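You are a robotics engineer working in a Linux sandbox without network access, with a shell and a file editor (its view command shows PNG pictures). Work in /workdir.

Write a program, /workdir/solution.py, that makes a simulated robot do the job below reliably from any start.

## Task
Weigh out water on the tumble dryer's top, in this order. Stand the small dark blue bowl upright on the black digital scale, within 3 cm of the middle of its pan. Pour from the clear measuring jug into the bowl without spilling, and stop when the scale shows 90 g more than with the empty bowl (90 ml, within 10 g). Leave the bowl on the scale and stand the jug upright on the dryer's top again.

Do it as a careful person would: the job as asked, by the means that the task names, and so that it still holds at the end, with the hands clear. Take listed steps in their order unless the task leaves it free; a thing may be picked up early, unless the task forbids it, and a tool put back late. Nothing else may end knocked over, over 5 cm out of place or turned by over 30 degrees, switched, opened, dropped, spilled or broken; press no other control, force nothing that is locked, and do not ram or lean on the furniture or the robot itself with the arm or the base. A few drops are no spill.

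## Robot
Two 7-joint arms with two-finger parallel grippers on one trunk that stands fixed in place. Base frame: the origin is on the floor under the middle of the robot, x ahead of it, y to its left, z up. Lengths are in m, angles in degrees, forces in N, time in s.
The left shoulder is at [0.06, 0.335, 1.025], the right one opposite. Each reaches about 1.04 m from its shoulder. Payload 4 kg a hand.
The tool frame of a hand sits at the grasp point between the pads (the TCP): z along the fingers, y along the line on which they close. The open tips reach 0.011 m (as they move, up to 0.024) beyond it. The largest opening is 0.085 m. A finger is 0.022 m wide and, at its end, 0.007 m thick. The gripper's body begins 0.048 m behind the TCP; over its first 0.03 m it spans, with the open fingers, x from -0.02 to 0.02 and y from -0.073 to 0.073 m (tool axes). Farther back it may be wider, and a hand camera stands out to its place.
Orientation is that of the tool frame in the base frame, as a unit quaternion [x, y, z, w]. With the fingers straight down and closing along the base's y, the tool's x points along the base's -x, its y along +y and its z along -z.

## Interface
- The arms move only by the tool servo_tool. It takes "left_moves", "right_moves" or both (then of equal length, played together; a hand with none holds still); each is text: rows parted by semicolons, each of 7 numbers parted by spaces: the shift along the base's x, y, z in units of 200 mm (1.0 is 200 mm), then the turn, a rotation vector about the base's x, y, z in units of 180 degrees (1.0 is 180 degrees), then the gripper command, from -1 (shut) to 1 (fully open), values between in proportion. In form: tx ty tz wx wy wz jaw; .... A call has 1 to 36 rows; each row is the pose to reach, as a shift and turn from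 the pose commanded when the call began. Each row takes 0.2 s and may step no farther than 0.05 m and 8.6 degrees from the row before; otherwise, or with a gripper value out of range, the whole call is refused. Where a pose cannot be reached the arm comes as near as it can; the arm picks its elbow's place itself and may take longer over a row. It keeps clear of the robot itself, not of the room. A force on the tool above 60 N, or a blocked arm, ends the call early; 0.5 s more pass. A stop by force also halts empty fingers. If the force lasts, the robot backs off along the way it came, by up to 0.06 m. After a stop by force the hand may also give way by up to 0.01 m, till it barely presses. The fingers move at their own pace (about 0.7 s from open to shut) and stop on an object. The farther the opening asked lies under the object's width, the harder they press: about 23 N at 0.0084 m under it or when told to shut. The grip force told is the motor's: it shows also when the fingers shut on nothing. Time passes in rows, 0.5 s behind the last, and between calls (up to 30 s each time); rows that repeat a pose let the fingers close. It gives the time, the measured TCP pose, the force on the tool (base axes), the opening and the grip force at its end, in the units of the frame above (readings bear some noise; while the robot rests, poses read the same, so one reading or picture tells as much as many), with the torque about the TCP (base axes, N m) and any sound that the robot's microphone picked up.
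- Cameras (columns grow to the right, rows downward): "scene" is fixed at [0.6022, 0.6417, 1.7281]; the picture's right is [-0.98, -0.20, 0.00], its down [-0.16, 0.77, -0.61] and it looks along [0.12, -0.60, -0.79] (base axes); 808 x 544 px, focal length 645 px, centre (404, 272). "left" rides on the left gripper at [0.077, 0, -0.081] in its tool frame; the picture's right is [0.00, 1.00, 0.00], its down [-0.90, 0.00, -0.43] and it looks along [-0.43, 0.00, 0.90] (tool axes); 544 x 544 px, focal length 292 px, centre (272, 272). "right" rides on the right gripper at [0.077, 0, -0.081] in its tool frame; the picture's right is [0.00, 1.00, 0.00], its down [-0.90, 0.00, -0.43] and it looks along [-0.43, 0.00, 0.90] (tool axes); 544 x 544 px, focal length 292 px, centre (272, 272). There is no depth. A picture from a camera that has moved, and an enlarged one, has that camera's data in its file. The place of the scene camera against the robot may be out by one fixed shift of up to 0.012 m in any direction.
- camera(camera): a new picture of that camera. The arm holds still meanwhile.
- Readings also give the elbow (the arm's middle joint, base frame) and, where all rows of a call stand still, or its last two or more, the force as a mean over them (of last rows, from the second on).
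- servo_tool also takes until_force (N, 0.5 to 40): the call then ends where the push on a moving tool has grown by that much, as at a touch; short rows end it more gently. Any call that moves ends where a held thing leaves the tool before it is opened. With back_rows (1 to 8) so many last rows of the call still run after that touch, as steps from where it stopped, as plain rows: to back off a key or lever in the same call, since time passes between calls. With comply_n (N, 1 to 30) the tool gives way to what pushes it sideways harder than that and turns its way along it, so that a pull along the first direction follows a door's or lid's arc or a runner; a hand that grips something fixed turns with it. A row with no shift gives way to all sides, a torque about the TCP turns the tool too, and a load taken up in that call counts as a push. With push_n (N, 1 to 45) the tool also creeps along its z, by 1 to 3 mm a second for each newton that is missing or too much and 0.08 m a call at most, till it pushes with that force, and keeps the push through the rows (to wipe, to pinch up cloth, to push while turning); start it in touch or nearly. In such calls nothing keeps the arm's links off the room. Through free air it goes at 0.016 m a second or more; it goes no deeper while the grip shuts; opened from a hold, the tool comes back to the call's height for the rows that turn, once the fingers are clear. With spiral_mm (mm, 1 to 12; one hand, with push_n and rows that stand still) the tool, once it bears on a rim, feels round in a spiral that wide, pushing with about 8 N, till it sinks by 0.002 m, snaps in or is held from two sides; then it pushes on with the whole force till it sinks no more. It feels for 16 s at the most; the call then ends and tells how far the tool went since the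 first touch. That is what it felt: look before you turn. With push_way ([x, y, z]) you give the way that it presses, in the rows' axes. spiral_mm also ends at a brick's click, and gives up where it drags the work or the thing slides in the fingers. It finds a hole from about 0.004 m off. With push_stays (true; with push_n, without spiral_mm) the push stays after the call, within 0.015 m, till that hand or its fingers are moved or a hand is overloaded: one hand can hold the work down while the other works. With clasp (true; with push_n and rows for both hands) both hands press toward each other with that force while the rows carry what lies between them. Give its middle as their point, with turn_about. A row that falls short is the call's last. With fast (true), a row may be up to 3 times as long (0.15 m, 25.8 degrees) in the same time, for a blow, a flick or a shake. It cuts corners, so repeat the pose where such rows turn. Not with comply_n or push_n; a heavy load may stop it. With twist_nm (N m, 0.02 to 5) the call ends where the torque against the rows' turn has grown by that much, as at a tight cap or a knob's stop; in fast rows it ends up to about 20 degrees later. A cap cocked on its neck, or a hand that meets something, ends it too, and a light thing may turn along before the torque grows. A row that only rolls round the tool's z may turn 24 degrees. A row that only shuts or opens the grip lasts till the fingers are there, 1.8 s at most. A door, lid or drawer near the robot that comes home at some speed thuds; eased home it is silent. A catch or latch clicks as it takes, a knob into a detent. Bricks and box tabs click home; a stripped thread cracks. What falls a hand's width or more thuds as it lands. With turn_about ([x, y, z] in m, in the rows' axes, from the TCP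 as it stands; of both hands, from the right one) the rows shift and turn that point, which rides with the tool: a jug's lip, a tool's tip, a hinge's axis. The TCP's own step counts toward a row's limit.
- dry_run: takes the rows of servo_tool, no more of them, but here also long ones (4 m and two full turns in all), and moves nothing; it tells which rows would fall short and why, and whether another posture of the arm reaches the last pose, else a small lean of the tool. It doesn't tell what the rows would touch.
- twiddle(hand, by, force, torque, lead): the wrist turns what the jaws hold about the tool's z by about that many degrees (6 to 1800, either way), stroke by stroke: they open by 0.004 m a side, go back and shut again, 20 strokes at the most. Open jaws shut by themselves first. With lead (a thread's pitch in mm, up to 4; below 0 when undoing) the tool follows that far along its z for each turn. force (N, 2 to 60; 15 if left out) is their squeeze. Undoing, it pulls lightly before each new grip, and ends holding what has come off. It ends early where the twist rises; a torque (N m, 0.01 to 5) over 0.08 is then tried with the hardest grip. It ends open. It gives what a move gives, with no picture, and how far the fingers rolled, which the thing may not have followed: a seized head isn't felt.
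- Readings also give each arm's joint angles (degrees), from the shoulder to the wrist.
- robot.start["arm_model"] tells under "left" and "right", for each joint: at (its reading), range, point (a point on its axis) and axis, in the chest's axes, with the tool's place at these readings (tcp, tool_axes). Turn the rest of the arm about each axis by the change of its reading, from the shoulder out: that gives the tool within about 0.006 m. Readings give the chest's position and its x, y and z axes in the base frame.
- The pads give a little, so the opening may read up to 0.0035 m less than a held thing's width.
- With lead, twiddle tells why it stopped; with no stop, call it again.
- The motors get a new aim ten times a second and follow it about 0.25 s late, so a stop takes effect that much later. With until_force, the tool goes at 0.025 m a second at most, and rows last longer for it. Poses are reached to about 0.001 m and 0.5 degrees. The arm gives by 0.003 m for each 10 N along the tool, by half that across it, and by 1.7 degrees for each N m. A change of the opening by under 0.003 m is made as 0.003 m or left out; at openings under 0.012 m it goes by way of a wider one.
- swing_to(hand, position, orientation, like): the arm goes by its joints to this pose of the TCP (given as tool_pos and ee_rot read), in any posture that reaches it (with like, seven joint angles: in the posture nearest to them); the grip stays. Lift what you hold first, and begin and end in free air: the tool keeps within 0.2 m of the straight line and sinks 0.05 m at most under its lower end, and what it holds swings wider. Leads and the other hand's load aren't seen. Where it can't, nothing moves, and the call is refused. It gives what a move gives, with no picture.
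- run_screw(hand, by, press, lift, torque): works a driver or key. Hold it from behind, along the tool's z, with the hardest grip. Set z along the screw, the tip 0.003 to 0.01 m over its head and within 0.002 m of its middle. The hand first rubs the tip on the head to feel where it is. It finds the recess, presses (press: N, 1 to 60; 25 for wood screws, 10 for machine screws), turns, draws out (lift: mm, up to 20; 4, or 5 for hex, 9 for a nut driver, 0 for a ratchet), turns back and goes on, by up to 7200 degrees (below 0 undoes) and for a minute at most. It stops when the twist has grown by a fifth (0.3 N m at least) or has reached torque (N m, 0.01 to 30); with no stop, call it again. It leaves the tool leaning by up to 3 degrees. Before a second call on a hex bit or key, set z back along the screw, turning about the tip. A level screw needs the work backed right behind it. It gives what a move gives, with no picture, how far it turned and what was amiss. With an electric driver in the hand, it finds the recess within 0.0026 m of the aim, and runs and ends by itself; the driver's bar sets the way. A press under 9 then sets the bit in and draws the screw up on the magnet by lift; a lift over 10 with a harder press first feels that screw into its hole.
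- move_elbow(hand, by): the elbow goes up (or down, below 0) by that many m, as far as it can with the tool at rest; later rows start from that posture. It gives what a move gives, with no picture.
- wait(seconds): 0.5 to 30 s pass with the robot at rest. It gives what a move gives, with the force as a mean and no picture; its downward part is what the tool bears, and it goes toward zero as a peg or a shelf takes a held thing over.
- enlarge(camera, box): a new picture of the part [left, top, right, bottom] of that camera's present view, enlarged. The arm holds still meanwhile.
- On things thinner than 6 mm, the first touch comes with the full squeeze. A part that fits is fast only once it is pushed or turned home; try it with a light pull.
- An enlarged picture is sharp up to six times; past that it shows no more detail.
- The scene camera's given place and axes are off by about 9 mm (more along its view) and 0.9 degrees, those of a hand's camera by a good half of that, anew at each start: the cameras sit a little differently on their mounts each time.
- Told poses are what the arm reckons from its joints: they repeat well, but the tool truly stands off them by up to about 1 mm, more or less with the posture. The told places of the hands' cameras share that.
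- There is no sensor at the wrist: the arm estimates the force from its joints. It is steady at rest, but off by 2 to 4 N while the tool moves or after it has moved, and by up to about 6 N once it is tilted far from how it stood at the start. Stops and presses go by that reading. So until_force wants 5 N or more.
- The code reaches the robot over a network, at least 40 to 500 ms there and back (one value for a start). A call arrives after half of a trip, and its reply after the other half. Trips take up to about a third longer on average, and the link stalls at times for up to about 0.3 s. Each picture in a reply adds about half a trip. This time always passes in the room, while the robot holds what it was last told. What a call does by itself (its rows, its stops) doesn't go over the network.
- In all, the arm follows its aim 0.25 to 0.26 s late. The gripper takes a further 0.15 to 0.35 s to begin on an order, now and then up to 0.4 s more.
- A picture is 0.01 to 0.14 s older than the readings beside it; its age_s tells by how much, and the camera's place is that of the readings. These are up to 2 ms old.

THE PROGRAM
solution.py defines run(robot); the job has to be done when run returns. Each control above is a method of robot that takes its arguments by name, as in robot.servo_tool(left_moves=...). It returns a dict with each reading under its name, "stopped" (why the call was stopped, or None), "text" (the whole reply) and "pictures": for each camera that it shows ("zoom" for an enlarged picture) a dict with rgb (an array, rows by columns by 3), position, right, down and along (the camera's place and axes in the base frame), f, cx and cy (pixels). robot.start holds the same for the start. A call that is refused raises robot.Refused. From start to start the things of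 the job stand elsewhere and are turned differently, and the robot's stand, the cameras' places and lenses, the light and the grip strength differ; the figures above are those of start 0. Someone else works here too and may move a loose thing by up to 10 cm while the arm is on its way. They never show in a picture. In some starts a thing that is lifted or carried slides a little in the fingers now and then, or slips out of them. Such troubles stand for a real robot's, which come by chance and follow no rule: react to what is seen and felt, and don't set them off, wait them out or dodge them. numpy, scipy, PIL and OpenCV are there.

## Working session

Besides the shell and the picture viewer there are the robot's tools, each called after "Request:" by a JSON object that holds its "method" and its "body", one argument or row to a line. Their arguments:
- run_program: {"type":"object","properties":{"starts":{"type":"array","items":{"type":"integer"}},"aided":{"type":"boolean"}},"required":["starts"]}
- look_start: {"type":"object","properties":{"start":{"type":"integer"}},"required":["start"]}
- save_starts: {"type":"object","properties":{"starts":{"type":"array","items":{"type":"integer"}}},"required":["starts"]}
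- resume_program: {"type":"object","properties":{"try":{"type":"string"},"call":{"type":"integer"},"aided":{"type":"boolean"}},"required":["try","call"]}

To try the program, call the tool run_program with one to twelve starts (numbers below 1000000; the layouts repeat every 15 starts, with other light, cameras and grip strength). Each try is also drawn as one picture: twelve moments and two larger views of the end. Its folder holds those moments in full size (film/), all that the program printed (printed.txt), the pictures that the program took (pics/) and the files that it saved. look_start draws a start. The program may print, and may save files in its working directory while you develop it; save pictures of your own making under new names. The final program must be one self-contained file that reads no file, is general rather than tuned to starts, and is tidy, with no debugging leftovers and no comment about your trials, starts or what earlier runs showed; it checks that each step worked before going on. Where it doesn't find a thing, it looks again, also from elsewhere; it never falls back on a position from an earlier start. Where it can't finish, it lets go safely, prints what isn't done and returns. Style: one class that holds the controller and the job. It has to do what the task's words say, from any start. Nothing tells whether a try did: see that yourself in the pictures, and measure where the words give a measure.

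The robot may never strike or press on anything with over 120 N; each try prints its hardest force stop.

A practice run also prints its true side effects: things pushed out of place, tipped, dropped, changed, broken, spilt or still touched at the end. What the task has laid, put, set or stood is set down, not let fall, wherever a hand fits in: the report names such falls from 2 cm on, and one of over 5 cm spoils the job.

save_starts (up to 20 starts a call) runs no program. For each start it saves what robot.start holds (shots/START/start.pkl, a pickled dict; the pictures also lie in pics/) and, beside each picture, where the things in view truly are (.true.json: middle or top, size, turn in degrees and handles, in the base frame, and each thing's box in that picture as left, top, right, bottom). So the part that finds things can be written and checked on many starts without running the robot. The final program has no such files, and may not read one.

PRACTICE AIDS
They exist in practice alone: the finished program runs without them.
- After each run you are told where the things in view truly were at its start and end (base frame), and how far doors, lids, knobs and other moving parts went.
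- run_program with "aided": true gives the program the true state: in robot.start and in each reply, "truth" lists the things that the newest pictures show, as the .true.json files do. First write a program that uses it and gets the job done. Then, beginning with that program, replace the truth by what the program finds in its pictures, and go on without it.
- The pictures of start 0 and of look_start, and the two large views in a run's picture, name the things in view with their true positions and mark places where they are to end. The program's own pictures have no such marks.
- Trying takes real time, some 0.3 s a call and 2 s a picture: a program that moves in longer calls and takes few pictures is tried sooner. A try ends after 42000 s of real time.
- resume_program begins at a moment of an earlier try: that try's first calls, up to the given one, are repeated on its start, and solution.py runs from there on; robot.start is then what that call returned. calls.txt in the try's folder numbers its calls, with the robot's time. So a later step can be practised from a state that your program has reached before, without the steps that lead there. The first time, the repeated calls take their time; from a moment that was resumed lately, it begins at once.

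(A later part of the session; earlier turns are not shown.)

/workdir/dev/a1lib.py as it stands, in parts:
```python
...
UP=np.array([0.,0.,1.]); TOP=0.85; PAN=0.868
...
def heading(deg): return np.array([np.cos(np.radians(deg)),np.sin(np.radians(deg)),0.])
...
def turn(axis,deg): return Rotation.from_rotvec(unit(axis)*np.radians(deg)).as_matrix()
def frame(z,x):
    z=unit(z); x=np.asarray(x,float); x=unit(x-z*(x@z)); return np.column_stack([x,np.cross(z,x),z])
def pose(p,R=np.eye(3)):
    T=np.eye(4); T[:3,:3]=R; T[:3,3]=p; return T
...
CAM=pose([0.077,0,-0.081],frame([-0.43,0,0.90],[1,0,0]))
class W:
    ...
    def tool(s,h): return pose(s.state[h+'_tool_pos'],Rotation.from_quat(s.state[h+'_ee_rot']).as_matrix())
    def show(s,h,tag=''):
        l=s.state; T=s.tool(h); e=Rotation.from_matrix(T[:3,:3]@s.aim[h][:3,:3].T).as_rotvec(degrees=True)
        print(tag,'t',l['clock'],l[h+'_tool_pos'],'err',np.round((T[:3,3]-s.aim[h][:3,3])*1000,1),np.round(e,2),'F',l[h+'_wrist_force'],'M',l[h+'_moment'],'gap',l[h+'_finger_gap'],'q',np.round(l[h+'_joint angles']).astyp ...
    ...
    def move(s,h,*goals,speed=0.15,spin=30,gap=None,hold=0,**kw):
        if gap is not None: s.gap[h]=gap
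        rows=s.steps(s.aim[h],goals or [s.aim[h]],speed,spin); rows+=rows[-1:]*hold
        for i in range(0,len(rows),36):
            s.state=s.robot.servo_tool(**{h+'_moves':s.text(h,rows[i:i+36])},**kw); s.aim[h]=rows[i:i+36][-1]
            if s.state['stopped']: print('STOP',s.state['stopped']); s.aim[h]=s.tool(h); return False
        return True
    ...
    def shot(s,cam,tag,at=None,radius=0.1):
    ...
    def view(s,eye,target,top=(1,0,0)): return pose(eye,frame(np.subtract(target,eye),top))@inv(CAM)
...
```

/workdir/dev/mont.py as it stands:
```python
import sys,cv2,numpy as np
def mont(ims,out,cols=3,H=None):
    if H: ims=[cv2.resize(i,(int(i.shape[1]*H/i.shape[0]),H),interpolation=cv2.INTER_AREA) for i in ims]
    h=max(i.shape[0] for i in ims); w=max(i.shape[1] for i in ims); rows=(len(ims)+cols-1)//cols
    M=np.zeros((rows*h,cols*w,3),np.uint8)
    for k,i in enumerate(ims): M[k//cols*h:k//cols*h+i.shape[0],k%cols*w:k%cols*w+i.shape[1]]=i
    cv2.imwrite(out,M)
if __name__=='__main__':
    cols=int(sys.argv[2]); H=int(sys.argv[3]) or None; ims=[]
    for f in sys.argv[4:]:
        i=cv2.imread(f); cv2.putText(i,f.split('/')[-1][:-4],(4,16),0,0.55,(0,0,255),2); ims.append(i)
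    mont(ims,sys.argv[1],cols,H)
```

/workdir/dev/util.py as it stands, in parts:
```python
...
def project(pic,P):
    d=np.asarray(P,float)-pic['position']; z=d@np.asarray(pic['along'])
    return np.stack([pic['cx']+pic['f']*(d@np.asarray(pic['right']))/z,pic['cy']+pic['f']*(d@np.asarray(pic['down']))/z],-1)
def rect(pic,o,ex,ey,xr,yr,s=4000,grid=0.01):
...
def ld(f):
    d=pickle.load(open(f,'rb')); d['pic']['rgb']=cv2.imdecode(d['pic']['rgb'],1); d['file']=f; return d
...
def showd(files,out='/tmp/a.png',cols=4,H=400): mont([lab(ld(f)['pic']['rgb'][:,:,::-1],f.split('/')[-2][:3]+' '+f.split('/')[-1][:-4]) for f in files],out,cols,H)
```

View /tmp/a.png

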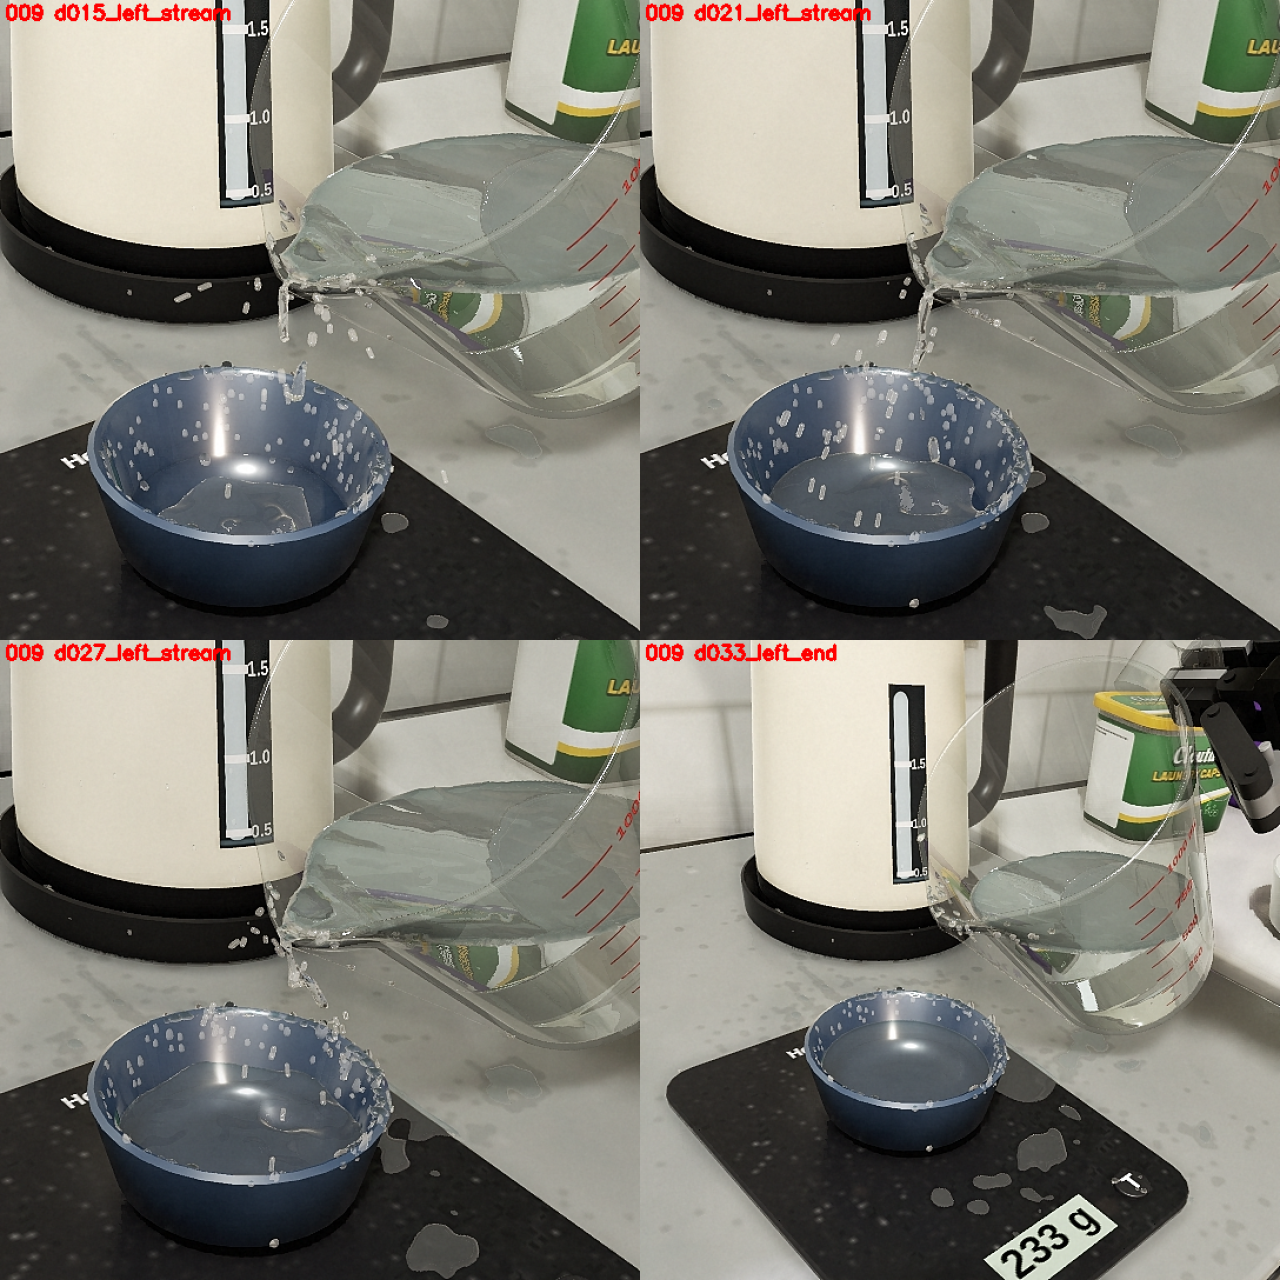

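```bash
cd /workdir/dev; cat > /tmp/m1.py <<'E'
import sys; sys.path.insert(0,'/workdir/dev')
from util import *
ims=[]
for f in ['d015_left_stream.pkl','d021_left_stream.pkl','d027_left_stream.pkl']:
    d=ld('../runs/009_start11/'+f); p=d['pic']; t=d['truth']
    print(t['water jug'],t['lather bowl'],p['position'],p['along'],p['f'],p['rgb'].shape)
    ims.append(rect(p,[0.768,0.069,0.868],[0,-1,0],[0,0,1],(-0.05,0.08),(0.0,0.13),s=4000))
mont(ims,'/tmp/a.png',3)
E
python3 /tmp/m1.py
```

```text
{'name': 'water jug', 'centre': [0.768, -0.057, 0.975], 'size': [0.173, 0.12, 0.145], 'yaw': -89.0, 'tilt': 47, 'foot_top_z': [0.862, 1.088], 'handles': [[0.769, -0.105, 1.039]]} {'name': 'lather bowl', 'centre': [0.768, 0.069, 0.889], 'size': [0.092, 0.088, 0.043], 'yaw': -176.0, 'tilt': 0, 'foot_top_z': [0.868, 0.911]} [0.5673 0.2315 1.0888] [ 0.4426 -0.5694 -0.6927] 854.4 (544, 544, 3)
{'name': 'water jug', 'centre': [0.767, -0.056, 0.976], 'size': [0.173, 0.12, 0.145], 'yaw': -89.0, 'tilt': 49, 'foot_top_z': [0.863, 1.089], 'handles': [[0.768, -0.103, 1.041]]} {'name': 'lather bowl', 'centre': [0.768, 0.069, 0.889], 'size': [0.092, 0.088, 0.043], 'yaw': -176.0, 'tilt': 0, 'foot_top_z': [0.868, 0.911]} [0.5673 0.2315 1.0888] [ 0.4426 -0.5694 -0.6927] 854.4 (544, 544, 3)
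{'name': 'water jug', 'centre': [0.768, -0.056, 0.976], 'size': [0.173, 0.12, 0.145], 'yaw': -90.0, 'tilt': 51, 'foot_top_z': [0.863, 1.089], 'handles': [[0.769, -0.101, 1.043]]} {'name': 'lather bowl', 'centre': [0.768, 0.069, 0.889], 'size': [0.092, 0.088, 0.043], 'yaw': -176.0, 'tilt': 0, 'foot_top_z': [0.868, 0.911]} [0.5673 0.2315 1.0888] [ 0.4427 -0.5694 -0.6927] 854.4 (544, 544, 3)
```

View /tmp/a.png

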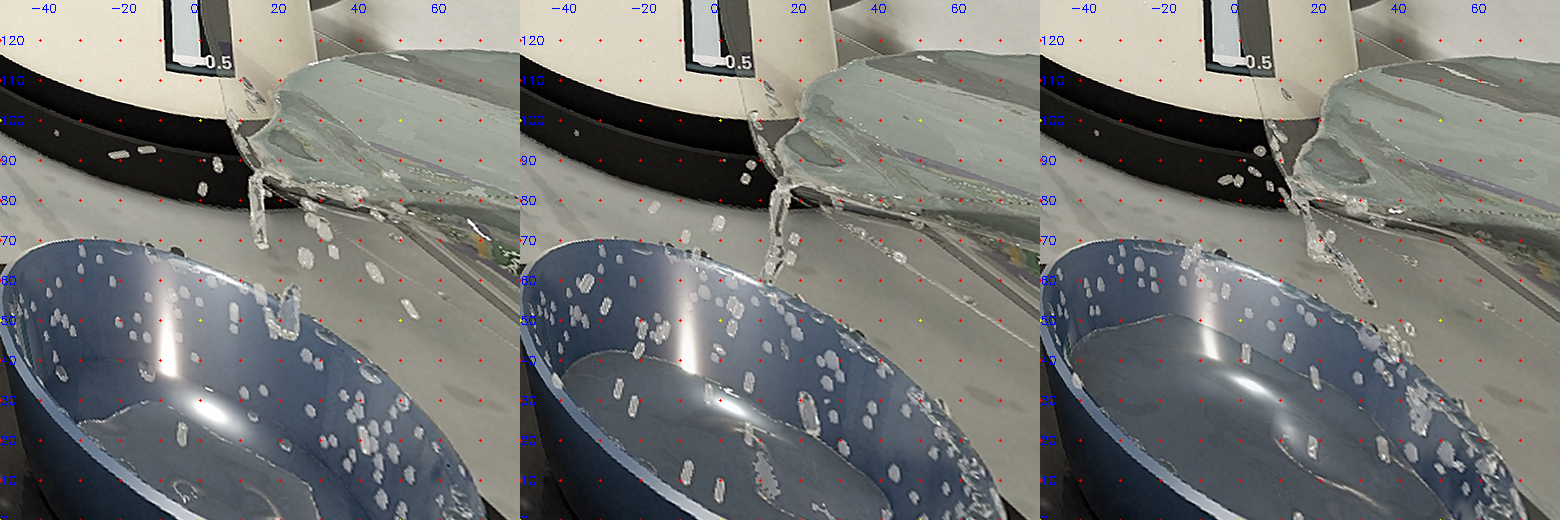

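```bash
cd /workdir/dev; cat > /tmp/m2.py <<'E'
import sys; sys.path.insert(0,'/workdir/dev')
from util import *
def gray(p): return cv2.cvtColor(p['rgb'],cv2.COLOR_RGB2GRAY)
def flat(pic,lcd,s=5000):
    X,Y=np.meshgrid(np.arange(0.045,-0.045,-1/s),np.arange(0.025,-0.025,-1/s)); uv=project(pic,lcd+np.stack([Y,X,0*X],-1)).astype(np.float32)
    return cv2.remap(pic['rgb'],uv[...,0],uv[...,1],cv2.INTER_CUBIC)[:,:,::-1]
ims=[]
for f in ['006_start11/d002_left_bowl','006_start11/d003_left_scale','009_start11/d001_left_lcd','009_start11/d017_left_lcd','009_start11/d024_left_lcd','009_start11/d030_left_lcd']:
    d=ld('../runs/'+f+'.pkl'); P=np.array(d['truth']['powder scale pan']['top']); ims.append(flat(d['pic'],P-[0.104,0,0]))
mont(ims,'/tmp/a.png',3)
print(sorted(glob.glob('../runs/006*/*.pkl')))
print(d['truth'].keys()); print([v for k,v in d['truth'].items() if 'scale' in k])
E
python3 /tmp/m2.py
```

```text
['../runs/006_start11/d001_left_over.pkl', '../runs/006_start11/d002_left_bowl.pkl', '../runs/006_start11/d003_left_scale.pkl', '../runs/006_start11/d004_left_bowlhover.pkl', '../runs/006_start11/d005_left_bowlshut.pkl', '../runs/006_start11/d006_left_bowllift.pkl', '../runs/006_start11/d007_left_bowlover.pkl', '../runs/006_start11/d008_left_bowlleft.pkl', '../runs/006_start11/d009_left_placed.pkl', '../runs/006_start11/d010_left_bowlon.pkl', '../runs/006_start11/d011_left_lcd.pkl', '../runs/006_start11/d012_right_over.pkl', '../runs/006_start11/d013_right_jugwide.pkl', '../runs/006_start11/d014_right_jug.pkl', '../runs/006_start11/d015_scene_jug.pkl', '../runs/006_start11/d016_right_rimhover.pkl', '../runs/006_start11/d017_right_rimshut.pkl', '../runs/006_start11/d018_right_rimlift.pkl', '../runs/006_start11/d019_right_rimturned.pkl', '../runs/006_start11/d020_scene_all.pkl',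 '../runs/006_start11/d021_right_jugwide.pkl', '../runs/006_start11/d022_right_jug.pkl', '../runs/006_start11/d023_scene_jug.pkl', '../runs/006_start11/d024_right_rimhover.pkl', '../runs/006_start11/d025_right_rimshut.pkl', '../runs/006_start11/d026_right_rimlift.pkl', '../runs/006_start11/d027_right_rimturned.pkl', '../runs/006_start11/d028_scene_all.pkl', '../runs/006_start11/d029_right_jugwide.pkl', '../runs/006_start11/d030_right_jug.pkl', '../runs/006_start11/d031_scene_jug.pkl', '../runs/006_start11/d032_right_handlepre.pkl', '../runs/006_start11/d033_right_handleat.pkl', '../runs/006_start11/d034_right_handleshut.pkl', '../runs/006_start11/d035_right_handlelift.pkl', '../runs/006_start11/d036_left_held.pkl', '../runs/006_start11/d037_left_held.pkl', '../runs/006_start11/d038_scene_held.pkl']
dict_keys(['lather bowl', 'powder scale pan', 'water jug', 'tumble dryer top', 'kettle switch', 'powder scale tare button', 'kettle lid', 'powder scale', 'kettle', 'kettle base', 'tumble dryer water tank', 'tumble dryer power button', 'vinegar bowl', 'tumble dryer program dial', 'washing machine soap drawer', 'kettle base cord'])
[{'name': 'powder scale pan', 'top': [0.768, 0.07, 0.868], 'size': [0.146, 0.14], 'yaw': -90.0}, {'name': 'powder scale tare button', 'centre': [0.664, 0.015, 0.869], 'handles': [[0.664, 0.015, 0.871]], 'moves': 'slides', 'axis': [0.0, 0.0, -1.0], 'now': -0.0, 'shut_open': [0.0, 0.002]}, {'name': 'powder scale', 'centre': [0.75, 0.07, 0.859], 'size': [0.17, 0.22, 0.018], 'yaw': -90.0, 'tilt': 0, 'foot_top_z': [0.85, 0.868]}]
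```

View /tmp/a.png

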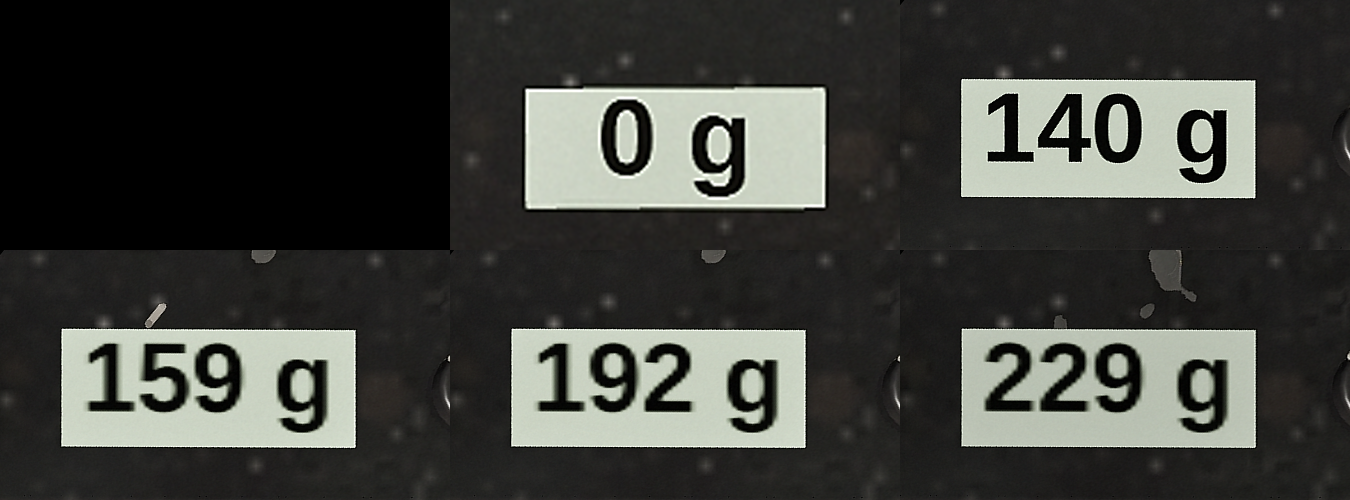

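```bash
cd /workdir/dev; cat > dig.py <<'E'
from util import *
def lcd_crop(pic,lcd):
    X,Y=np.meshgrid(np.linspace(0.05,-0.05,400),np.linspace(0.03,-0.03,240)); uv=project(pic,lcd+np.stack([Y,X,0*X],-1)).astype(np.float32)
    g=cv2.remap(cv2.cvtColor(pic['rgb'],cv2.COLOR_RGB2GRAY),uv[...,0],uv[...,1],cv2.INTER_LINEAR)
    m=(g>0.5*(np.percentile(g,10)+np.percentile(g[90:150,120:280],85))).astype(np.uint8)
    cs=[c for c in cv2.findContours(m,cv2.RETR_EXTERNAL,cv2.CHAIN_APPROX_NONE)[0] if cv2.pointPolygonTest(cv2.convexHull(c),(200,120),False)>=0]
    c=max(cs,key=cv2.contourArea)[:,0].astype(np.float32); q=np.array([c[np.argmax(c@d)] for d in ([-1,-1],[1,-1],[1,1],[-1,1])])
    return cv2.warpPerspective(g,cv2.getPerspectiveTransform(q,np.float32([[0,0],[239,0],[239,95],[0,95]])),(240,96))
def slots(c,pad=0):
    lo,hi=np.percentile(c[4:-4,4:-4],[5,80]); ink=np.clip((hi-c)/(hi-lo),0,1).astype(np.float32)
    n,l,st,_=cv2.connectedComponentsWithStats((ink[4:-4,4:-4]>0.5).astype(np.uint8))
    x,y,w,h,_=max([s for s in st[1:] if s[3]>40],key=lambda s:s[0]); x+=4; y+=4
    out=[]
    for k in range(3):
        s=h*0.697/14; cx=x+w/2-h*(1.127+0.697*k)-0.5; cy=y+h*0.267-0.5
        M=np.float32([[s,0,cx-s*(6.5+pad)],[0,s,cy-s*(9.5+pad)]])
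        out.append(cv2.warpAffine(cv2.GaussianBlur(ink,(0,0),1.0),M,(14+2*pad,20+2*pad),flags=cv2.INTER_LINEAR|cv2.WARP_INVERSE_MAP))
    return out[::-1]
if __name__=='__main__':
    fs=sorted(glob.glob('../runs/009*/d*_lcd.pkl')); vals=[140]*8+[143,144,145,146,146,151,158,159,161,165,170,181,187,192,199,211,222,226,229,234,233]
    print(len(fs),len(vals)); S={k:[] for k in range(10)}
    for f,v in zip(fs,vals):
        d=ld(f); c=lcd_crop(d['pic'],np.array([0.664,0.07,0.868]))
        for ch,s in zip(str(v),slots(c)): S[int(ch)].append(s)
    T=[np.mean(S[k],0) for k in range(10)]; print([len(S[k]) for k in range(10)])
    B=[(t>0.5) for t in T]
    for b in B: print('"%s",'%np.packbits(b.ravel()).tobytes().hex())
    cv2.imwrite('/tmp/a.png',cv2.resize((np.vstack([np.hstack(T),np.hstack(B)])*255).astype(np.uint8),None,fx=6,fy=6,interpolation=cv2.INTER_NEAREST))
E
python3 dig.py
```

```text
29 29
[9, 28, 11, 4, 15, 5, 5, 2, 3, 5]
"07007f03fe1e3c7871c1e707bc1ef07bc1ef07bc1e7079c1e7879e3c3ff07f80fc0000",
"0c00f80fe03f80de007801e007801e007801e007801e043811e04780ffc3ff8ffe0000",
"1e01fe0ffc3cf8c1e207801e007803c01e01f00f807c03e00f003800ffe3ff8ffe0000",
"0600ff07fe3e7cf0f101c00f003c07e03e00fe007c007801ee07bc3efff1ff83fc0000",
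"01800f807e01f80fe07f81de0e7871e1c78e1e3078e3f3ffefff807801e007801e0000",
"7fc3ff8ffe3800e003800e003ff0ffe3ffce0f003c007001cc0f383cffe3ff83f80000",
"0f00ff07fe1e7cf063800e0039e0ffe3ffcf0f383ce07381ce073c3c7ff1ff81fc0000",
"ffe3ffcfff003c00e007801c00e007801c00f003801e007801c00f003c00f003c00000",
"1f01ff0ffe3c78e0f383ce0e3c787fc0fe0ffe383ce0f383ce0f383cf1f3ff87fc0000",
"0f00ff07fe3c78e0f383ce07381ce0f3c7c7ff1ffc0c7001c00f3c3cffe1ff03f80000",
```

View /tmp/a.png

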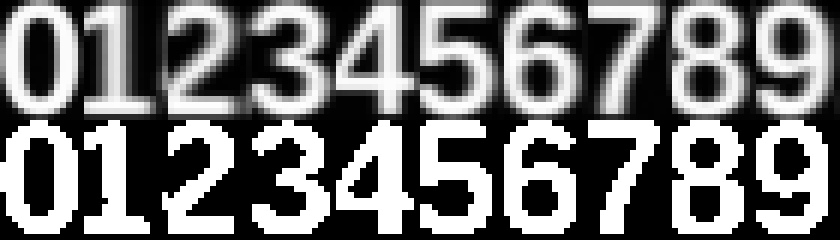

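```bash
cd /workdir/dev; cat > dig2.py <<'E'
from util import *
from dig import lcd_crop
W,H=20,28
def strip(c):
    lo,hi=np.percentile(c[4:-4,4:-4],[5,80]); ink=np.clip((hi-c)/(hi-lo),0,1).astype(np.float32)
    n,l,st,_=cv2.connectedComponentsWithStats((ink[4:-4,4:-4]>0.5).astype(np.uint8))
    x,y,w,h,_=max([s for s in st[1:] if s[3]>40],key=lambda s:s[0]); x+=4; y+=4
    return ink,(x,y,w,h),[tuple(s[:4]+[4,4,0,0]) for s in sorted(st[1:],key=lambda s:s[0])]
fs=sorted(glob.glob('../runs/009*/d*_lcd.pkl')); vals=[140]*8+[143,144,145,146,146,151,158,159,161,165,170,181,187,192,199,211,222,226,229,234,233]
for f,v in list(zip(fs,vals))[6:]+[('../runs/006_start11/d003_left_scale.pkl',0),('../runs/006_start11/d011_left_lcd.pkl',140)]:
    d=ld(f); c=lcd_crop(d['pic'],np.array([0.664,0.07,0.868])); print(v,[[int(k) for k in b] for b in strip(c)[2]])
E
python3 dig2.py
```

```text
140 [[22, 11, 37, 56], [63, 12, 43, 55], [109, 11, 38, 57], [176, 24, 41, 60]]
140 [[22, 11, 37, 56], [63, 12, 43, 55], [109, 11, 38, 57], [176, 24, 41, 60]]
143 [[23, 12, 37, 55], [64, 12, 43, 55], [109, 11, 39, 57], [177, 24, 40, 60]]
144 [[22, 12, 37, 55], [63, 12, 87, 55], [177, 24, 40, 59]]
145 [[22, 12, 38, 55], [63, 12, 43, 55], [109, 12, 40, 55], [177, 24, 40, 59]]
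146 [[22, 12, 38, 55], [63, 12, 43, 55], [109, 11, 38, 56], [177, 24, 40, 59]]
146 [[22, 12, 37, 55], [63, 12, 43, 55], [109, 11, 38, 56], [177, 24, 40, 59]]
151 [[22, 12, 37, 55], [64, 12, 40, 55], [112, 12, 37, 55], [177, 24, 40, 59]]
158 [[22, 12, 37, 55], [64, 12, 40, 55], [109, 11, 39, 56], [177, 24, 40, 59]]
159 [[22, 12, 37, 55], [64, 12, 40, 55], [109, 11, 38, 56], [177, 24, 40, 59]]
161 [[22, 12, 37, 55], [65, 11, 38, 56], [112, 12, 37, 55], [177, 24, 40, 59]]
165 [[22, 12, 37, 55], [64, 11, 39, 56], [109, 12, 39, 55], [177, 24, 40, 59]]
170 [[22, 12, 37, 55], [65, 12, 37, 55], [109, 11, 38, 56], [177, 24, 40, 59]]
181 [[22, 12, 37, 55], [64, 11, 40, 56], [112, 12, 37, 55], [177, 24, 40, 59]]
187 [[22, 12, 37, 55], [64, 11, 40, 56], [109, 12, 38, 55], [177, 24, 40, 59]]
192 [[22, 12, 37, 55], [64, 11, 39, 56], [109, 11, 38, 56], [177, 24, 40, 59]]
199 [[23, 12, 37, 55], [65, 11, 39, 57], [110, 11, 38, 56], [177, 24, 40, 59]]
211 [[19, 11, 39, 56], [67, 12, 37, 55], [111, 12, 38, 55], [177, 24, 40, 59]]
222 [[20, 11, 38, 56], [65, 11, 39, 56], [110, 11, 38, 56], [177, 24, 40, 59]]
226 [[19, 11, 39, 56], [64, 11, 39, 56], [109, 11, 38, 56], [177, 24, 40, 59]]
229 [[20, 11, 38, 56], [65, 11, 39, 56], [110, 11, 38, 56], [177, 24, 40, 59]]
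234 [[20, 11, 38, 56], [65, 11, 39, 57], [108, 12, 43, 55], [177, 24, 40, 59]]
233 [[19, 12, 38, 55], [63, 12, 39, 56], [108, 11, 38, 57], [176, 24, 40, 60]]
0 [[61, 9, 41, 61], [133, 22, 43, 65]]
140 [[22, 12, 37, 55], [63, 12, 42, 55], [109, 11, 38, 57], [176, 24, 41, 59]]
```

```bash
cd /workdir/dev; cat > dig2.py <<'E'
from util import *
from dig import lcd_crop
def slots(c,pad=0):
    lo,hi=np.percentile(c[4:-4,4:-4],[5,80]); ink=np.clip((hi-c)/(hi-lo),0,1).astype(np.float32)[4:-4,4:-4]
    st=cv2.connectedComponentsWithStats((ink>0.5).astype(np.uint8))[2]
    x,y,w,h,_=max([s for s in st[1:] if s[3]>40],key=lambda s:s[0])
    out=[]
    for k in range(3):
        sx,sy=h*0.756/32,h/40; cx=x+w/2-h*(1.15+0.756*k)-0.5; cy=y+h*0.26-0.5
        M=np.float32([[sx,0,cx-sx*(15.5+pad)],[0,sy,cy-sy*(19.5+pad)]])
        out.append(cv2.warpAffine(cv2.GaussianBlur(ink,(0,0),1.0),M,(32+2*pad,40+2*pad),flags=cv2.INTER_LINEAR|cv2.WARP_INVERSE_MAP))
    return out[::-1]
fs=sorted(glob.glob('../runs/009*/d*_lcd.pkl')); vals=[140]*8+[143,144,145,146,146,151,158,159,161,165,170,181,187,192,199,211,222,226,229,234,233]
S={k:[] for k in range(10)}; C=[]
for f,v in zip(fs,vals):
    d=ld(f); c=lcd_crop(d['pic'],np.array([0.664,0.07,0.868])); C.append(c)
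    for ch,s in zip(str(v),slots(c)): S[int(ch)].append(s)
T=[cv2.resize(np.mean(S[k],0),(16,20),interpolation=cv2.INTER_AREA) for k in range(10)]
B=[(t>0.5) for t in T]
for b in B: print('    "%s",'%np.packbits(b.ravel()).tobytes().hex())
cv2.imwrite('/tmp/a.png',cv2.resize((np.vstack([np.hstack(T),np.hstack(B)])*255).astype(np.uint8),None,fx=5,fy=5,interpolation=cv2.INTER_NEAREST))
G=[cv2.GaussianBlur(cv2.resize(b.astype(np.float32),(32,40)),(0,0),0.7) for b in B]
def read(c):
    r=[]
    for s in slots(c,5):
        if s[5:-5,5:-5].mean()<0.1: continue
        sc=np.array([cv2.matchTemplate(s,g,cv2.TM_CCOEFF_NORMED).max() for g in G]); o=np.argsort(-sc); r.append((int(o[0]),round(float(sc[o[0]]),2),int(o[1]),round(float(sc[o[1]]),2)))
    return r
for c,v in list(zip(C,vals))[7:]: print(v,read(c))
for f in ['006_start11/d003_left_scale','006_start11/d001_left_over','006_start11/d009_left_placed','006_start11/d011_left_lcd','009_start11/d033_left_end']:
    try: print(f,read(lcd_crop(ld('../runs/'+f+'.pkl')['pic'],np.array([0.664,0.07,0.868]))))
    except Exception as e: print(f,e)
E
python3 dig2.py
```

```text
    "00000ff01ff81e7c3c3c3c1c381e381e381e781e781e381e381e3c1e3c1c3c3c1ffc0ff807f00000",
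    "000003e00fe03fe03fe011e001e001e001e001e001e001e001e001e001e001e007f03ffe3ffe0000",
    "01800ff03ff83efc7c3c383c003c003c007c00f801f007e00f801f003e003c007ffc7ffe7ffe0000",
    "00000ff01ff83ffc3c3c381e001c003c01f803f003f8007c001e001e381e7c1e3f7e1ffc0ff80000",
    "0000007800f801f803f803f807380f380e381c3838383838787c7fff7fff007c0038003800380000",
    "00003ffc3ffc3c003800380038003ff07ff87ffc3c3c001e001e001e301e783c7ffc3ff81ff00000",
    "01800ff01ff83e7c3c3c3800780079e07ff87ffc7c3c783c781e781e781c3c3c3e7c1ff80ff00000",
    "00007ffc7ffc03fc003c0078007000f001e001e003c003c00780078007800f000f000f000f000000",
    "01801ff03ff83c3c783c783c783c3c3c1ff80ff03ff83c3c781e781e781e783e7c3c3ffc1ff00000",
    "01000ff03ff83e78783c783c781c781e783e7c3e3ffe1ffe071e001c003c383c3ef83ff81fe00300",
140 [(1, 0.97, 3, 0.61), (4, 0.97, 9, 0.47), (0, 0.97, 6, 0.77)]
143 [(1, 0.97, 3, 0.62), (4, 0.98, 9, 0.46), (3, 0.97, 8, 0.76)]
144 [(1, 0.97, 3, 0.61), (4, 0.97, 1, 0.47), (4, 0.97, 1, 0.54)]
145 [(1, 0.97, 3, 0.61), (4, 0.97, 1, 0.48), (5, 0.97, 6, 0.77)]
146 [(1, 0.97, 3, 0.61), (4, 0.97, 9, 0.47), (6, 0.98, 5, 0.79)]
146 [(1, 0.97, 3, 0.61), (4, 0.97, 9, 0.47), (6, 0.97, 5, 0.79)]
151 [(1, 0.97, 3, 0.61), (5, 0.97, 6, 0.76), (1, 0.97, 3, 0.54)]
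158 [(1, 0.97, 3, 0.61), (5, 0.97, 6, 0.76), (8, 0.97, 6, 0.8)]
159 [(1, 0.97, 3, 0.61), (5, 0.97, 6, 0.76), (9, 0.97, 0, 0.76)]
161 [(1, 0.97, 3, 0.61), (6, 0.98, 5, 0.79), (1, 0.97, 3, 0.55)]
165 [(1, 0.97, 3, 0.61), (6, 0.97, 5, 0.79), (5, 0.97, 6, 0.77)]
170 [(1, 0.97, 3, 0.61), (7, 0.97, 2, 0.59), (0, 0.97, 6, 0.78)]
181 [(1, 0.97, 3, 0.61), (8, 0.97, 6, 0.8), (1, 0.97, 3, 0.54)]
187 [(1, 0.97, 3, 0.61), (8, 0.97, 6, 0.8), (7, 0.97, 2, 0.59)]
192 [(1, 0.97, 3, 0.61), (9, 0.97, 0, 0.76), (2, 0.97, 3, 0.65)]
199 [(1, 0.97, 3, 0.62), (9, 0.97, 0, 0.74), (9, 0.97, 0, 0.75)]
211 [(2, 0.97, 3, 0.65), (1, 0.97, 3, 0.58), (1, 0.97, 3, 0.58)]
222 [(2, 0.96, 3, 0.63), (2, 0.96, 3, 0.63), (2, 0.97, 3, 0.64)]
226 [(2, 0.97, 3, 0.65), (2, 0.97, 3, 0.64), (6, 0.98, 5, 0.79)]
229 [(2, 0.96, 3, 0.63), (2, 0.96, 3, 0.63), (9, 0.97, 0, 0.75)]
234 [(2, 0.97, 3, 0.63), (3, 0.95, 8, 0.75), (4, 0.96, 1, 0.54)]
233 [(2, 0.97, 3, 0.67), (3, 0.97, 8, 0.75), (3, 0.97, 8, 0.75)]
006_start11/d003_left_scale [(0, 0.96, 6, 0.77)]
006_start11/d001_left_over [(0, 0.92, 6, 0.75)]
006_start11/d009_left_placed [(1, 0.94, 3, 0.59), (4, 0.95, 9, 0.46), (0, 0.94, 9, 0.73)]
006_start11/d011_left_lcd [(1, 0.97, 3, 0.61), (4, 0.97, 3, 0.46), (0, 0.96, 6, 0.78)]
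009_start11/d033_left_end [(4, 0.3, 9, 0.24), (8, 0.27, 1, 0.26), (1, 0.4, 8, 0.37)]
```

```bash
cd /workdir/dev; cat > rd.py <<'E'
DIG=["00000ff01ff81e7c3c3c3c1c381e381e381e781e781e381e381e3c1e3c1c3c3c1ffc0ff807f00000",
    "000003e00fe03fe03fe011e001e001e001e001e001e001e001e001e001e001e007f03ffe3ffe0000",
    "01800ff03ff83efc7c3c383c003c003c007c00f801f007e00f801f003e003c007ffc7ffe7ffe0000",
    "00000ff01ff83ffc3c3c381e001c003c01f803f003f8007c001e001e381e7c1e3f7e1ffc0ff80000",
    "0000007800f801f803f803f807380f380e381c3838383838787c7fff7fff007c0038003800380000",
    "00003ffc3ffc3c003800380038003ff07ff87ffc3c3c001e001e001e301e783c7ffc3ff81ff00000",
    "01800ff01ff83e7c3c3c3800780079e07ff87ffc7c3c783c781e781e781c3c3c3e7c1ff80ff00000",
    "00007ffc7ffc03fc003c0078007000f001e001e003c003c00780078007800f000f000f000f000000",
    "01801ff03ff83c3c783c783c783c3c3c1ff80ff03ff83c3c781e781e781e783e7c3c3ffc1ff00000",
    "01000ff03ff83e78783c783c781c781e783e7c3e3ffe1ffe071e001c003c383c3ef83ff81fe00300"]
GL=[cv2.GaussianBlur(cv2.resize(np.unpackbits(np.frombuffer(bytes.fromhex(d),np.uint8)).reshape(20,16).astype(np.float32),(32,40)),(0,0),0.7) for d in DIG]
def lcd_crop(pic,lcd):
    X,Y=np.meshgrid(np.linspace(0.05,-0.05,400),np.linspace(0.03,-0.03,240)); uv=project(pic,lcd+np.stack([Y,X,0*X],-1)).astype(np.float32)
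    g=cv2.remap(cv2.cvtColor(pic['rgb'],cv2.COLOR_RGB2GRAY),uv[...,0],uv[...,1],cv2.INTER_LINEAR)
    m=(g>0.5*(np.percentile(g,10)+np.percentile(g[90:150,120:280],85))).astype(np.uint8)
    cs=[c for c in cv2.findContours(m,cv2.RETR_EXTERNAL,cv2.CHAIN_APPROX_NONE)[0] if cv2.pointPolygonTest(cv2.convexHull(c),(200,120),False)>=0]
    c=max(cs,key=cv2.contourArea)[:,0].astype(np.float32); q=np.array([c[np.argmax(c@d)] for d in ([-1,-1],[1,-1],[1,1],[-1,1])])
    return cv2.warpPerspective(g,cv2.getPerspectiveTransform(q,np.float32([[0,0],[239,0],[239,95],[0,95]])),(240,96))
def read(pic,lcd):
  try:
    c=lcd_crop(pic,lcd)[4:-4,4:-4]; lo,hi=np.percentile(c,[5,80]); ink=np.clip((hi-c)/(hi-lo),0,1).astype(np.float32)
    x,y,w,h,_=max([s for s in cv2.connectedComponentsWithStats((ink>0.5).astype(np.uint8))[2][1:] if s[3]>40],key=lambda s:s[0]); v=0
    for k in range(3):
        sx,sy=h*0.756/32,h/40; cx=x+w/2-h*(1.15+0.756*k)-0.5; cy=y+h*0.26-0.5
        s=cv2.warpAffine(cv2.GaussianBlur(ink,(0,0),1.0),np.float32([[sx,0,cx-sx*20.5],[0,sy,cy-sy*24.5]]),(42,50),flags=cv2.INTER_LINEAR|cv2.WARP_INVERSE_MAP)
        if s[5:-5,5:-5].mean()<0.1: break
        sc=[cv2.matchTemplate(s,g,cv2.TM_CCOEFF_NORMED).max() for g in GL]
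        if max(sc)<0.8: return None
        v+=int(np.argmax(sc))*10**k
    return v
  except ValueError: return None
E
cat > p2.py <<'E'
def pour_pose(s,tilt,ahead=0.003,clear=0.009):
    P=90; R=turn(heading(P+90),tilt-3)@turn(UP,P+180); Rt=turn(heading(P+90),tilt)@turn(UP,P+180); lip=np.array([-0.073,0,0.145])
    c,n=np.cos(np.radians(tilt)),np.sin(np.radians(tilt)); q=(0.044+ahead-0.013*c)/(0.069*c+n)
    z=max(0.85+0.145*c-0.023*n,0.911+q*c-(0.013+0.069*q)*n)+clear
    L=s.B+heading(P)*ahead; L[2]=z
    return pose(L-Rt@lip+Rt@s.G[:3,3],R@s.G[:3,:3])
def run(robot):
    r=robot.camera(camera='left'); robot.start['pictures'].update(r['pictures']); print({k:(v if k!='pictures' else {a:b for a,b in v['left'].items() if a!='rgb'}) for k,v in r.items() if k!='truth'})
    s=W(robot); h='right'
    s.P=np.array([0.768,0.07,0.868]); s.B=np.array([0.768,0.069,PAN]); pitch=np.radians(15); z=np.array([0,np.cos(pitch),-np.sin(pitch)])
    s.G=pose(np.array([0.095,0,0.100])-0.010*z,frame(z,UP)); s.aim[h]=s.pour_pose(30); s.gap[h]=0; lcd=s.P-[0.104,0,0]
    s.move('left',s.view(s.P+[-0.23,0.10,0.18],s.P+[-0.05,-0.01,0.02],top=(1,-0.4,1)))
    mid=s.P+[-0.05,-0.005,0.025]; keep=[]
    def rd():
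        C=s.tool('left')@CAM; base=dict(robot.start['pictures']['left'],position=C[:3,3],right=C[:3,1],down=-C[:3,0],along=C[:3,2])
        u,v=project(base,mid); w=115
        pic=robot.enlarge(camera='left',box=[int(u-w),int(v-w),int(u+w),int(v+w)])['pictures']['zoom']; keep.append(pic); g=read(pic,lcd); print('read',g,pic.get('age_s'),flush=True); return g
    zero=rd()
    if zero is not None:
        s.move(h,*[pour_pose(s,t) for t in (34,37,40,43,46,49,52)],spin=8); s.show(h,'tilt'); hist=[]
        for k in range(36):
            g=rd()
            if g is None: continue
            hist.append(g-zero); rate=(hist[-1]-hist[-3])/2 if len(hist)>2 else 0
            if hist[-1]+3*rate>=88: break
        s.move(h,pour_pose(s,46),pour_pose(s,40),spin=31); s.show(h,'back'); rd(); rd(); rd()
    for k,pic in enumerate(keep): pickle.dump(dict(pic=dict(pic,rgb=cv2.imencode('.png',pic['rgb'])[1])),open('z%03d.pkl'%k,'wb'))
    s.shot('left','end')
E
cat a1lib.py rd.py p2.py > ../solution.py
```

```text
(no output)
```

Request:
{"method": "resume_program", "body": {
  "try": "006_start11",
  "call": 78,
  "aided": true
}}

```text
start 11: the program ran to its end; ended at 142 s after 10 calls; force stops 0; side effects: water jug tipped; water jug is still touched; picture: runs/010_start11/film.png
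truly, at the start (base frame, m): lather bowl middle [0.859, 0.218, 0.871], turned -175.0 degrees; powder scale pan top [0.768, 0.07, 0.868], turned -90.0 degrees; water jug middle [0.749, -0.139, 0.922], turned 73.0 degrees; tumble dryer top top [0.882, 0.05, 0.85], turned -90.0 degrees; powder scale tare button middle [0.664, 0.015, 0.869], slid to -0.0 (shut 0.0, open 0.002)
truly, at the end (base frame, m): lather bowl middle [0.768, 0.073, 0.889], turned -177.0 degrees; water jug middle [0.768, -0.04, 0.955], turned -90.0 degrees; tumble dryer top top [0.882, 0.05, 0.85], turned -90.0 degrees; powder scale tare button middle [0.664, 0.015, 0.869], slid to -0.0 (shut 0.0, open 0.002); powder scale middle [0.75, 0.07, 0.859], turned -90.0 degrees; tumble dryer program dial middle [0.583, 0.055, 0.776], turned to 0.0 degrees (shut 0.0, open 315.0); kettle switch middle [0.903, -0.128, 0.888], turned to 0.0 degrees (shut 0.0, open 14.0); tumble dryer water tank middle [0.665, 0.238, 0.768], slid to 0.0 (shut 0.0, open 0.2); kettle lid middle [1.001, -0.076, 1.065], turned to -0.0 degrees (shut 0.0, open 82.0); kettle middle [1.0, -0.104, 0.964], turned -90.0 degrees; kettle base middle [1.0, -0.072, 0.861], turned -90.0 degrees; tumble dryer power button middle [0.591, -0.1, 0.76], slid to -0.0 (shut 0.0, open 0.002); tumble dryer start button middle [0.591, -0.205, 0.76], slid to -0.0 (shut 0.0, open 0.002); vinegar bowl middle [0.74, -0.41, 0.876], turned -90.0 degrees; washing machine soap drawer middle [0.684, -0.395, 0.77], slid to 0.0 (shut 0.0, open 0.2); kettle base cord middle [1.125, -0.26, 0.883]
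truly, parts that move: powder scale tare button slides from 0 (shut) to 2 (open) mm: -0 at the start, -0 to -0 on the way, -0 at the end; kettle switch turns from 0 (shut) to 14 (open) degrees: 0 at the start, 0 to 0 on the way, 0 at the end; kettle lid turns from 0 (shut) to 82 (open) degrees: -0 at the start, -0 to -0 on the way, -0 at the end; tumble dryer water tank slides from 0 (shut) to 200 (open) mm: 0 at the start, 0 to 0 on the way, 0 at the end; tumble dryer power button slides from 0 (shut) to 2 (open) mm: -0 at the start, -0 to -0 on the way, -0 at the end; tumble dryer program dial turns from 0 (shut) to 315 (open) degrees: 0 at the start, 0 to 0 on the way, 0 at the end; washing machine soap drawer slides from 0 (shut) to 200 (open) mm: 0 at the start, 0 to 0 on the way, 0 at the end; tumble dryer start button slides from 0 (shut) to 2 (open) mm: -0 at the start, -0 to -0 on the way, -0 at the end
{'stopped': None, 'text': 'taken', 'taken': '', 'pictures': {'position': array([0.6473, 0.3105, 1.1692]), 'right': array([-3.000e-04, -7.832e-01,  6.217e-01]), 'down': array([-0.9984, -0.0346, -0.0441]), 'along': array([ 0.0561, -0.6207, -0.782 ]), 'f': 292.1, 'cx': 272.0, 'cy': 272.0, 'age_s': 0.075}}
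read 140 0.096
tilt t 138.1 [0.7588, -0.0642, 1.0422] err [ 0.5  0.7 -0.2] [ 0.42 -0.14 -0.03] F [-0.5, 0.2, -3.3] M [-0.22, 0.04, -0.22] gap 0.0096 q [ 30  47 -16  91 -62 -65  94] 
read 413 0.097
back t 139.8 [0.7588, -0.0829, 1.0295] err [ 0.5  1.1 -1.3] [-0.06  0.04 -0.39] F [1.1, 1.5, -5.1] M [-0.4, 0.41, -0.31] gap 0.0099 q [ 24  46 -19  94 -58 -63  81] 
read 192 0.09
read 189 0.068
read 189 0.073
```

```bash
cd /workdir/dev; ls -l --time-style=full-iso ../runs/010*/; tail -12 ../runs/010*/calls.txt; python3 -c "
from util import *
showd(['../runs/010_start11/z%03d.pkl'%k for k in (0,1,2,4)],'/tmp/a.png',2,640)"
```

```text
total 3692
-rw-r--r-- 1 agent agent    1694 1970-01-01 00:00:00.000000000 +0000 calls.txt
-rw-r--r-- 1 agent agent  474257 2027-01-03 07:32:49.158562324 +0000 d001_left_end.pkl
drwxr-xr-x 2 agent agent    4096 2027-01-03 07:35:19.906427795 +0000 film
-rw-r--r-- 1 agent agent 1120401 1970-01-01 00:00:00.000000000 +0000 film.png
drwxr-xr-x 2 agent agent    4096 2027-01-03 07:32:49.133874849 +0000 pics
-rw-r--r-- 1 agent agent     710 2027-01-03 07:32:15.854435658 +0000 printed.txt
-rw-r--r-- 1 agent agent   15157 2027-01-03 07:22:42.355692383 +0000 solution.py
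-rw-r--r-- 1 agent agent  413008 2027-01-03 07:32:15.878384346 +0000 z000.pkl
-rw-r--r-- 1 agent agent  428787 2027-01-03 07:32:15.890470573 +0000 z001.pkl
-rw-r--r-- 1 agent agent  433204 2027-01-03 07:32:15.901910789 +0000 z002.pkl
-rw-r--r-- 1 agent agent  434803 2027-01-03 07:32:15.913585216 +0000 z003.pkl
-rw-r--r-- 1 agent agent  430684 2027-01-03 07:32:15.925559873 +0000 z004.pkl
77 125.4 s camera
78 129.6 s servo_tool
79 129.9 s camera
80 133.8 s servo_tool
81 134.1 s enlarge
82 138.1 s servo_tool
83 138.3 s enlarge
84 139.8 s servo_tool
85 140.1 s enlarge
86 140.6 s enlarge
87 141.1 s enlarge
88 141.6 s camera
```

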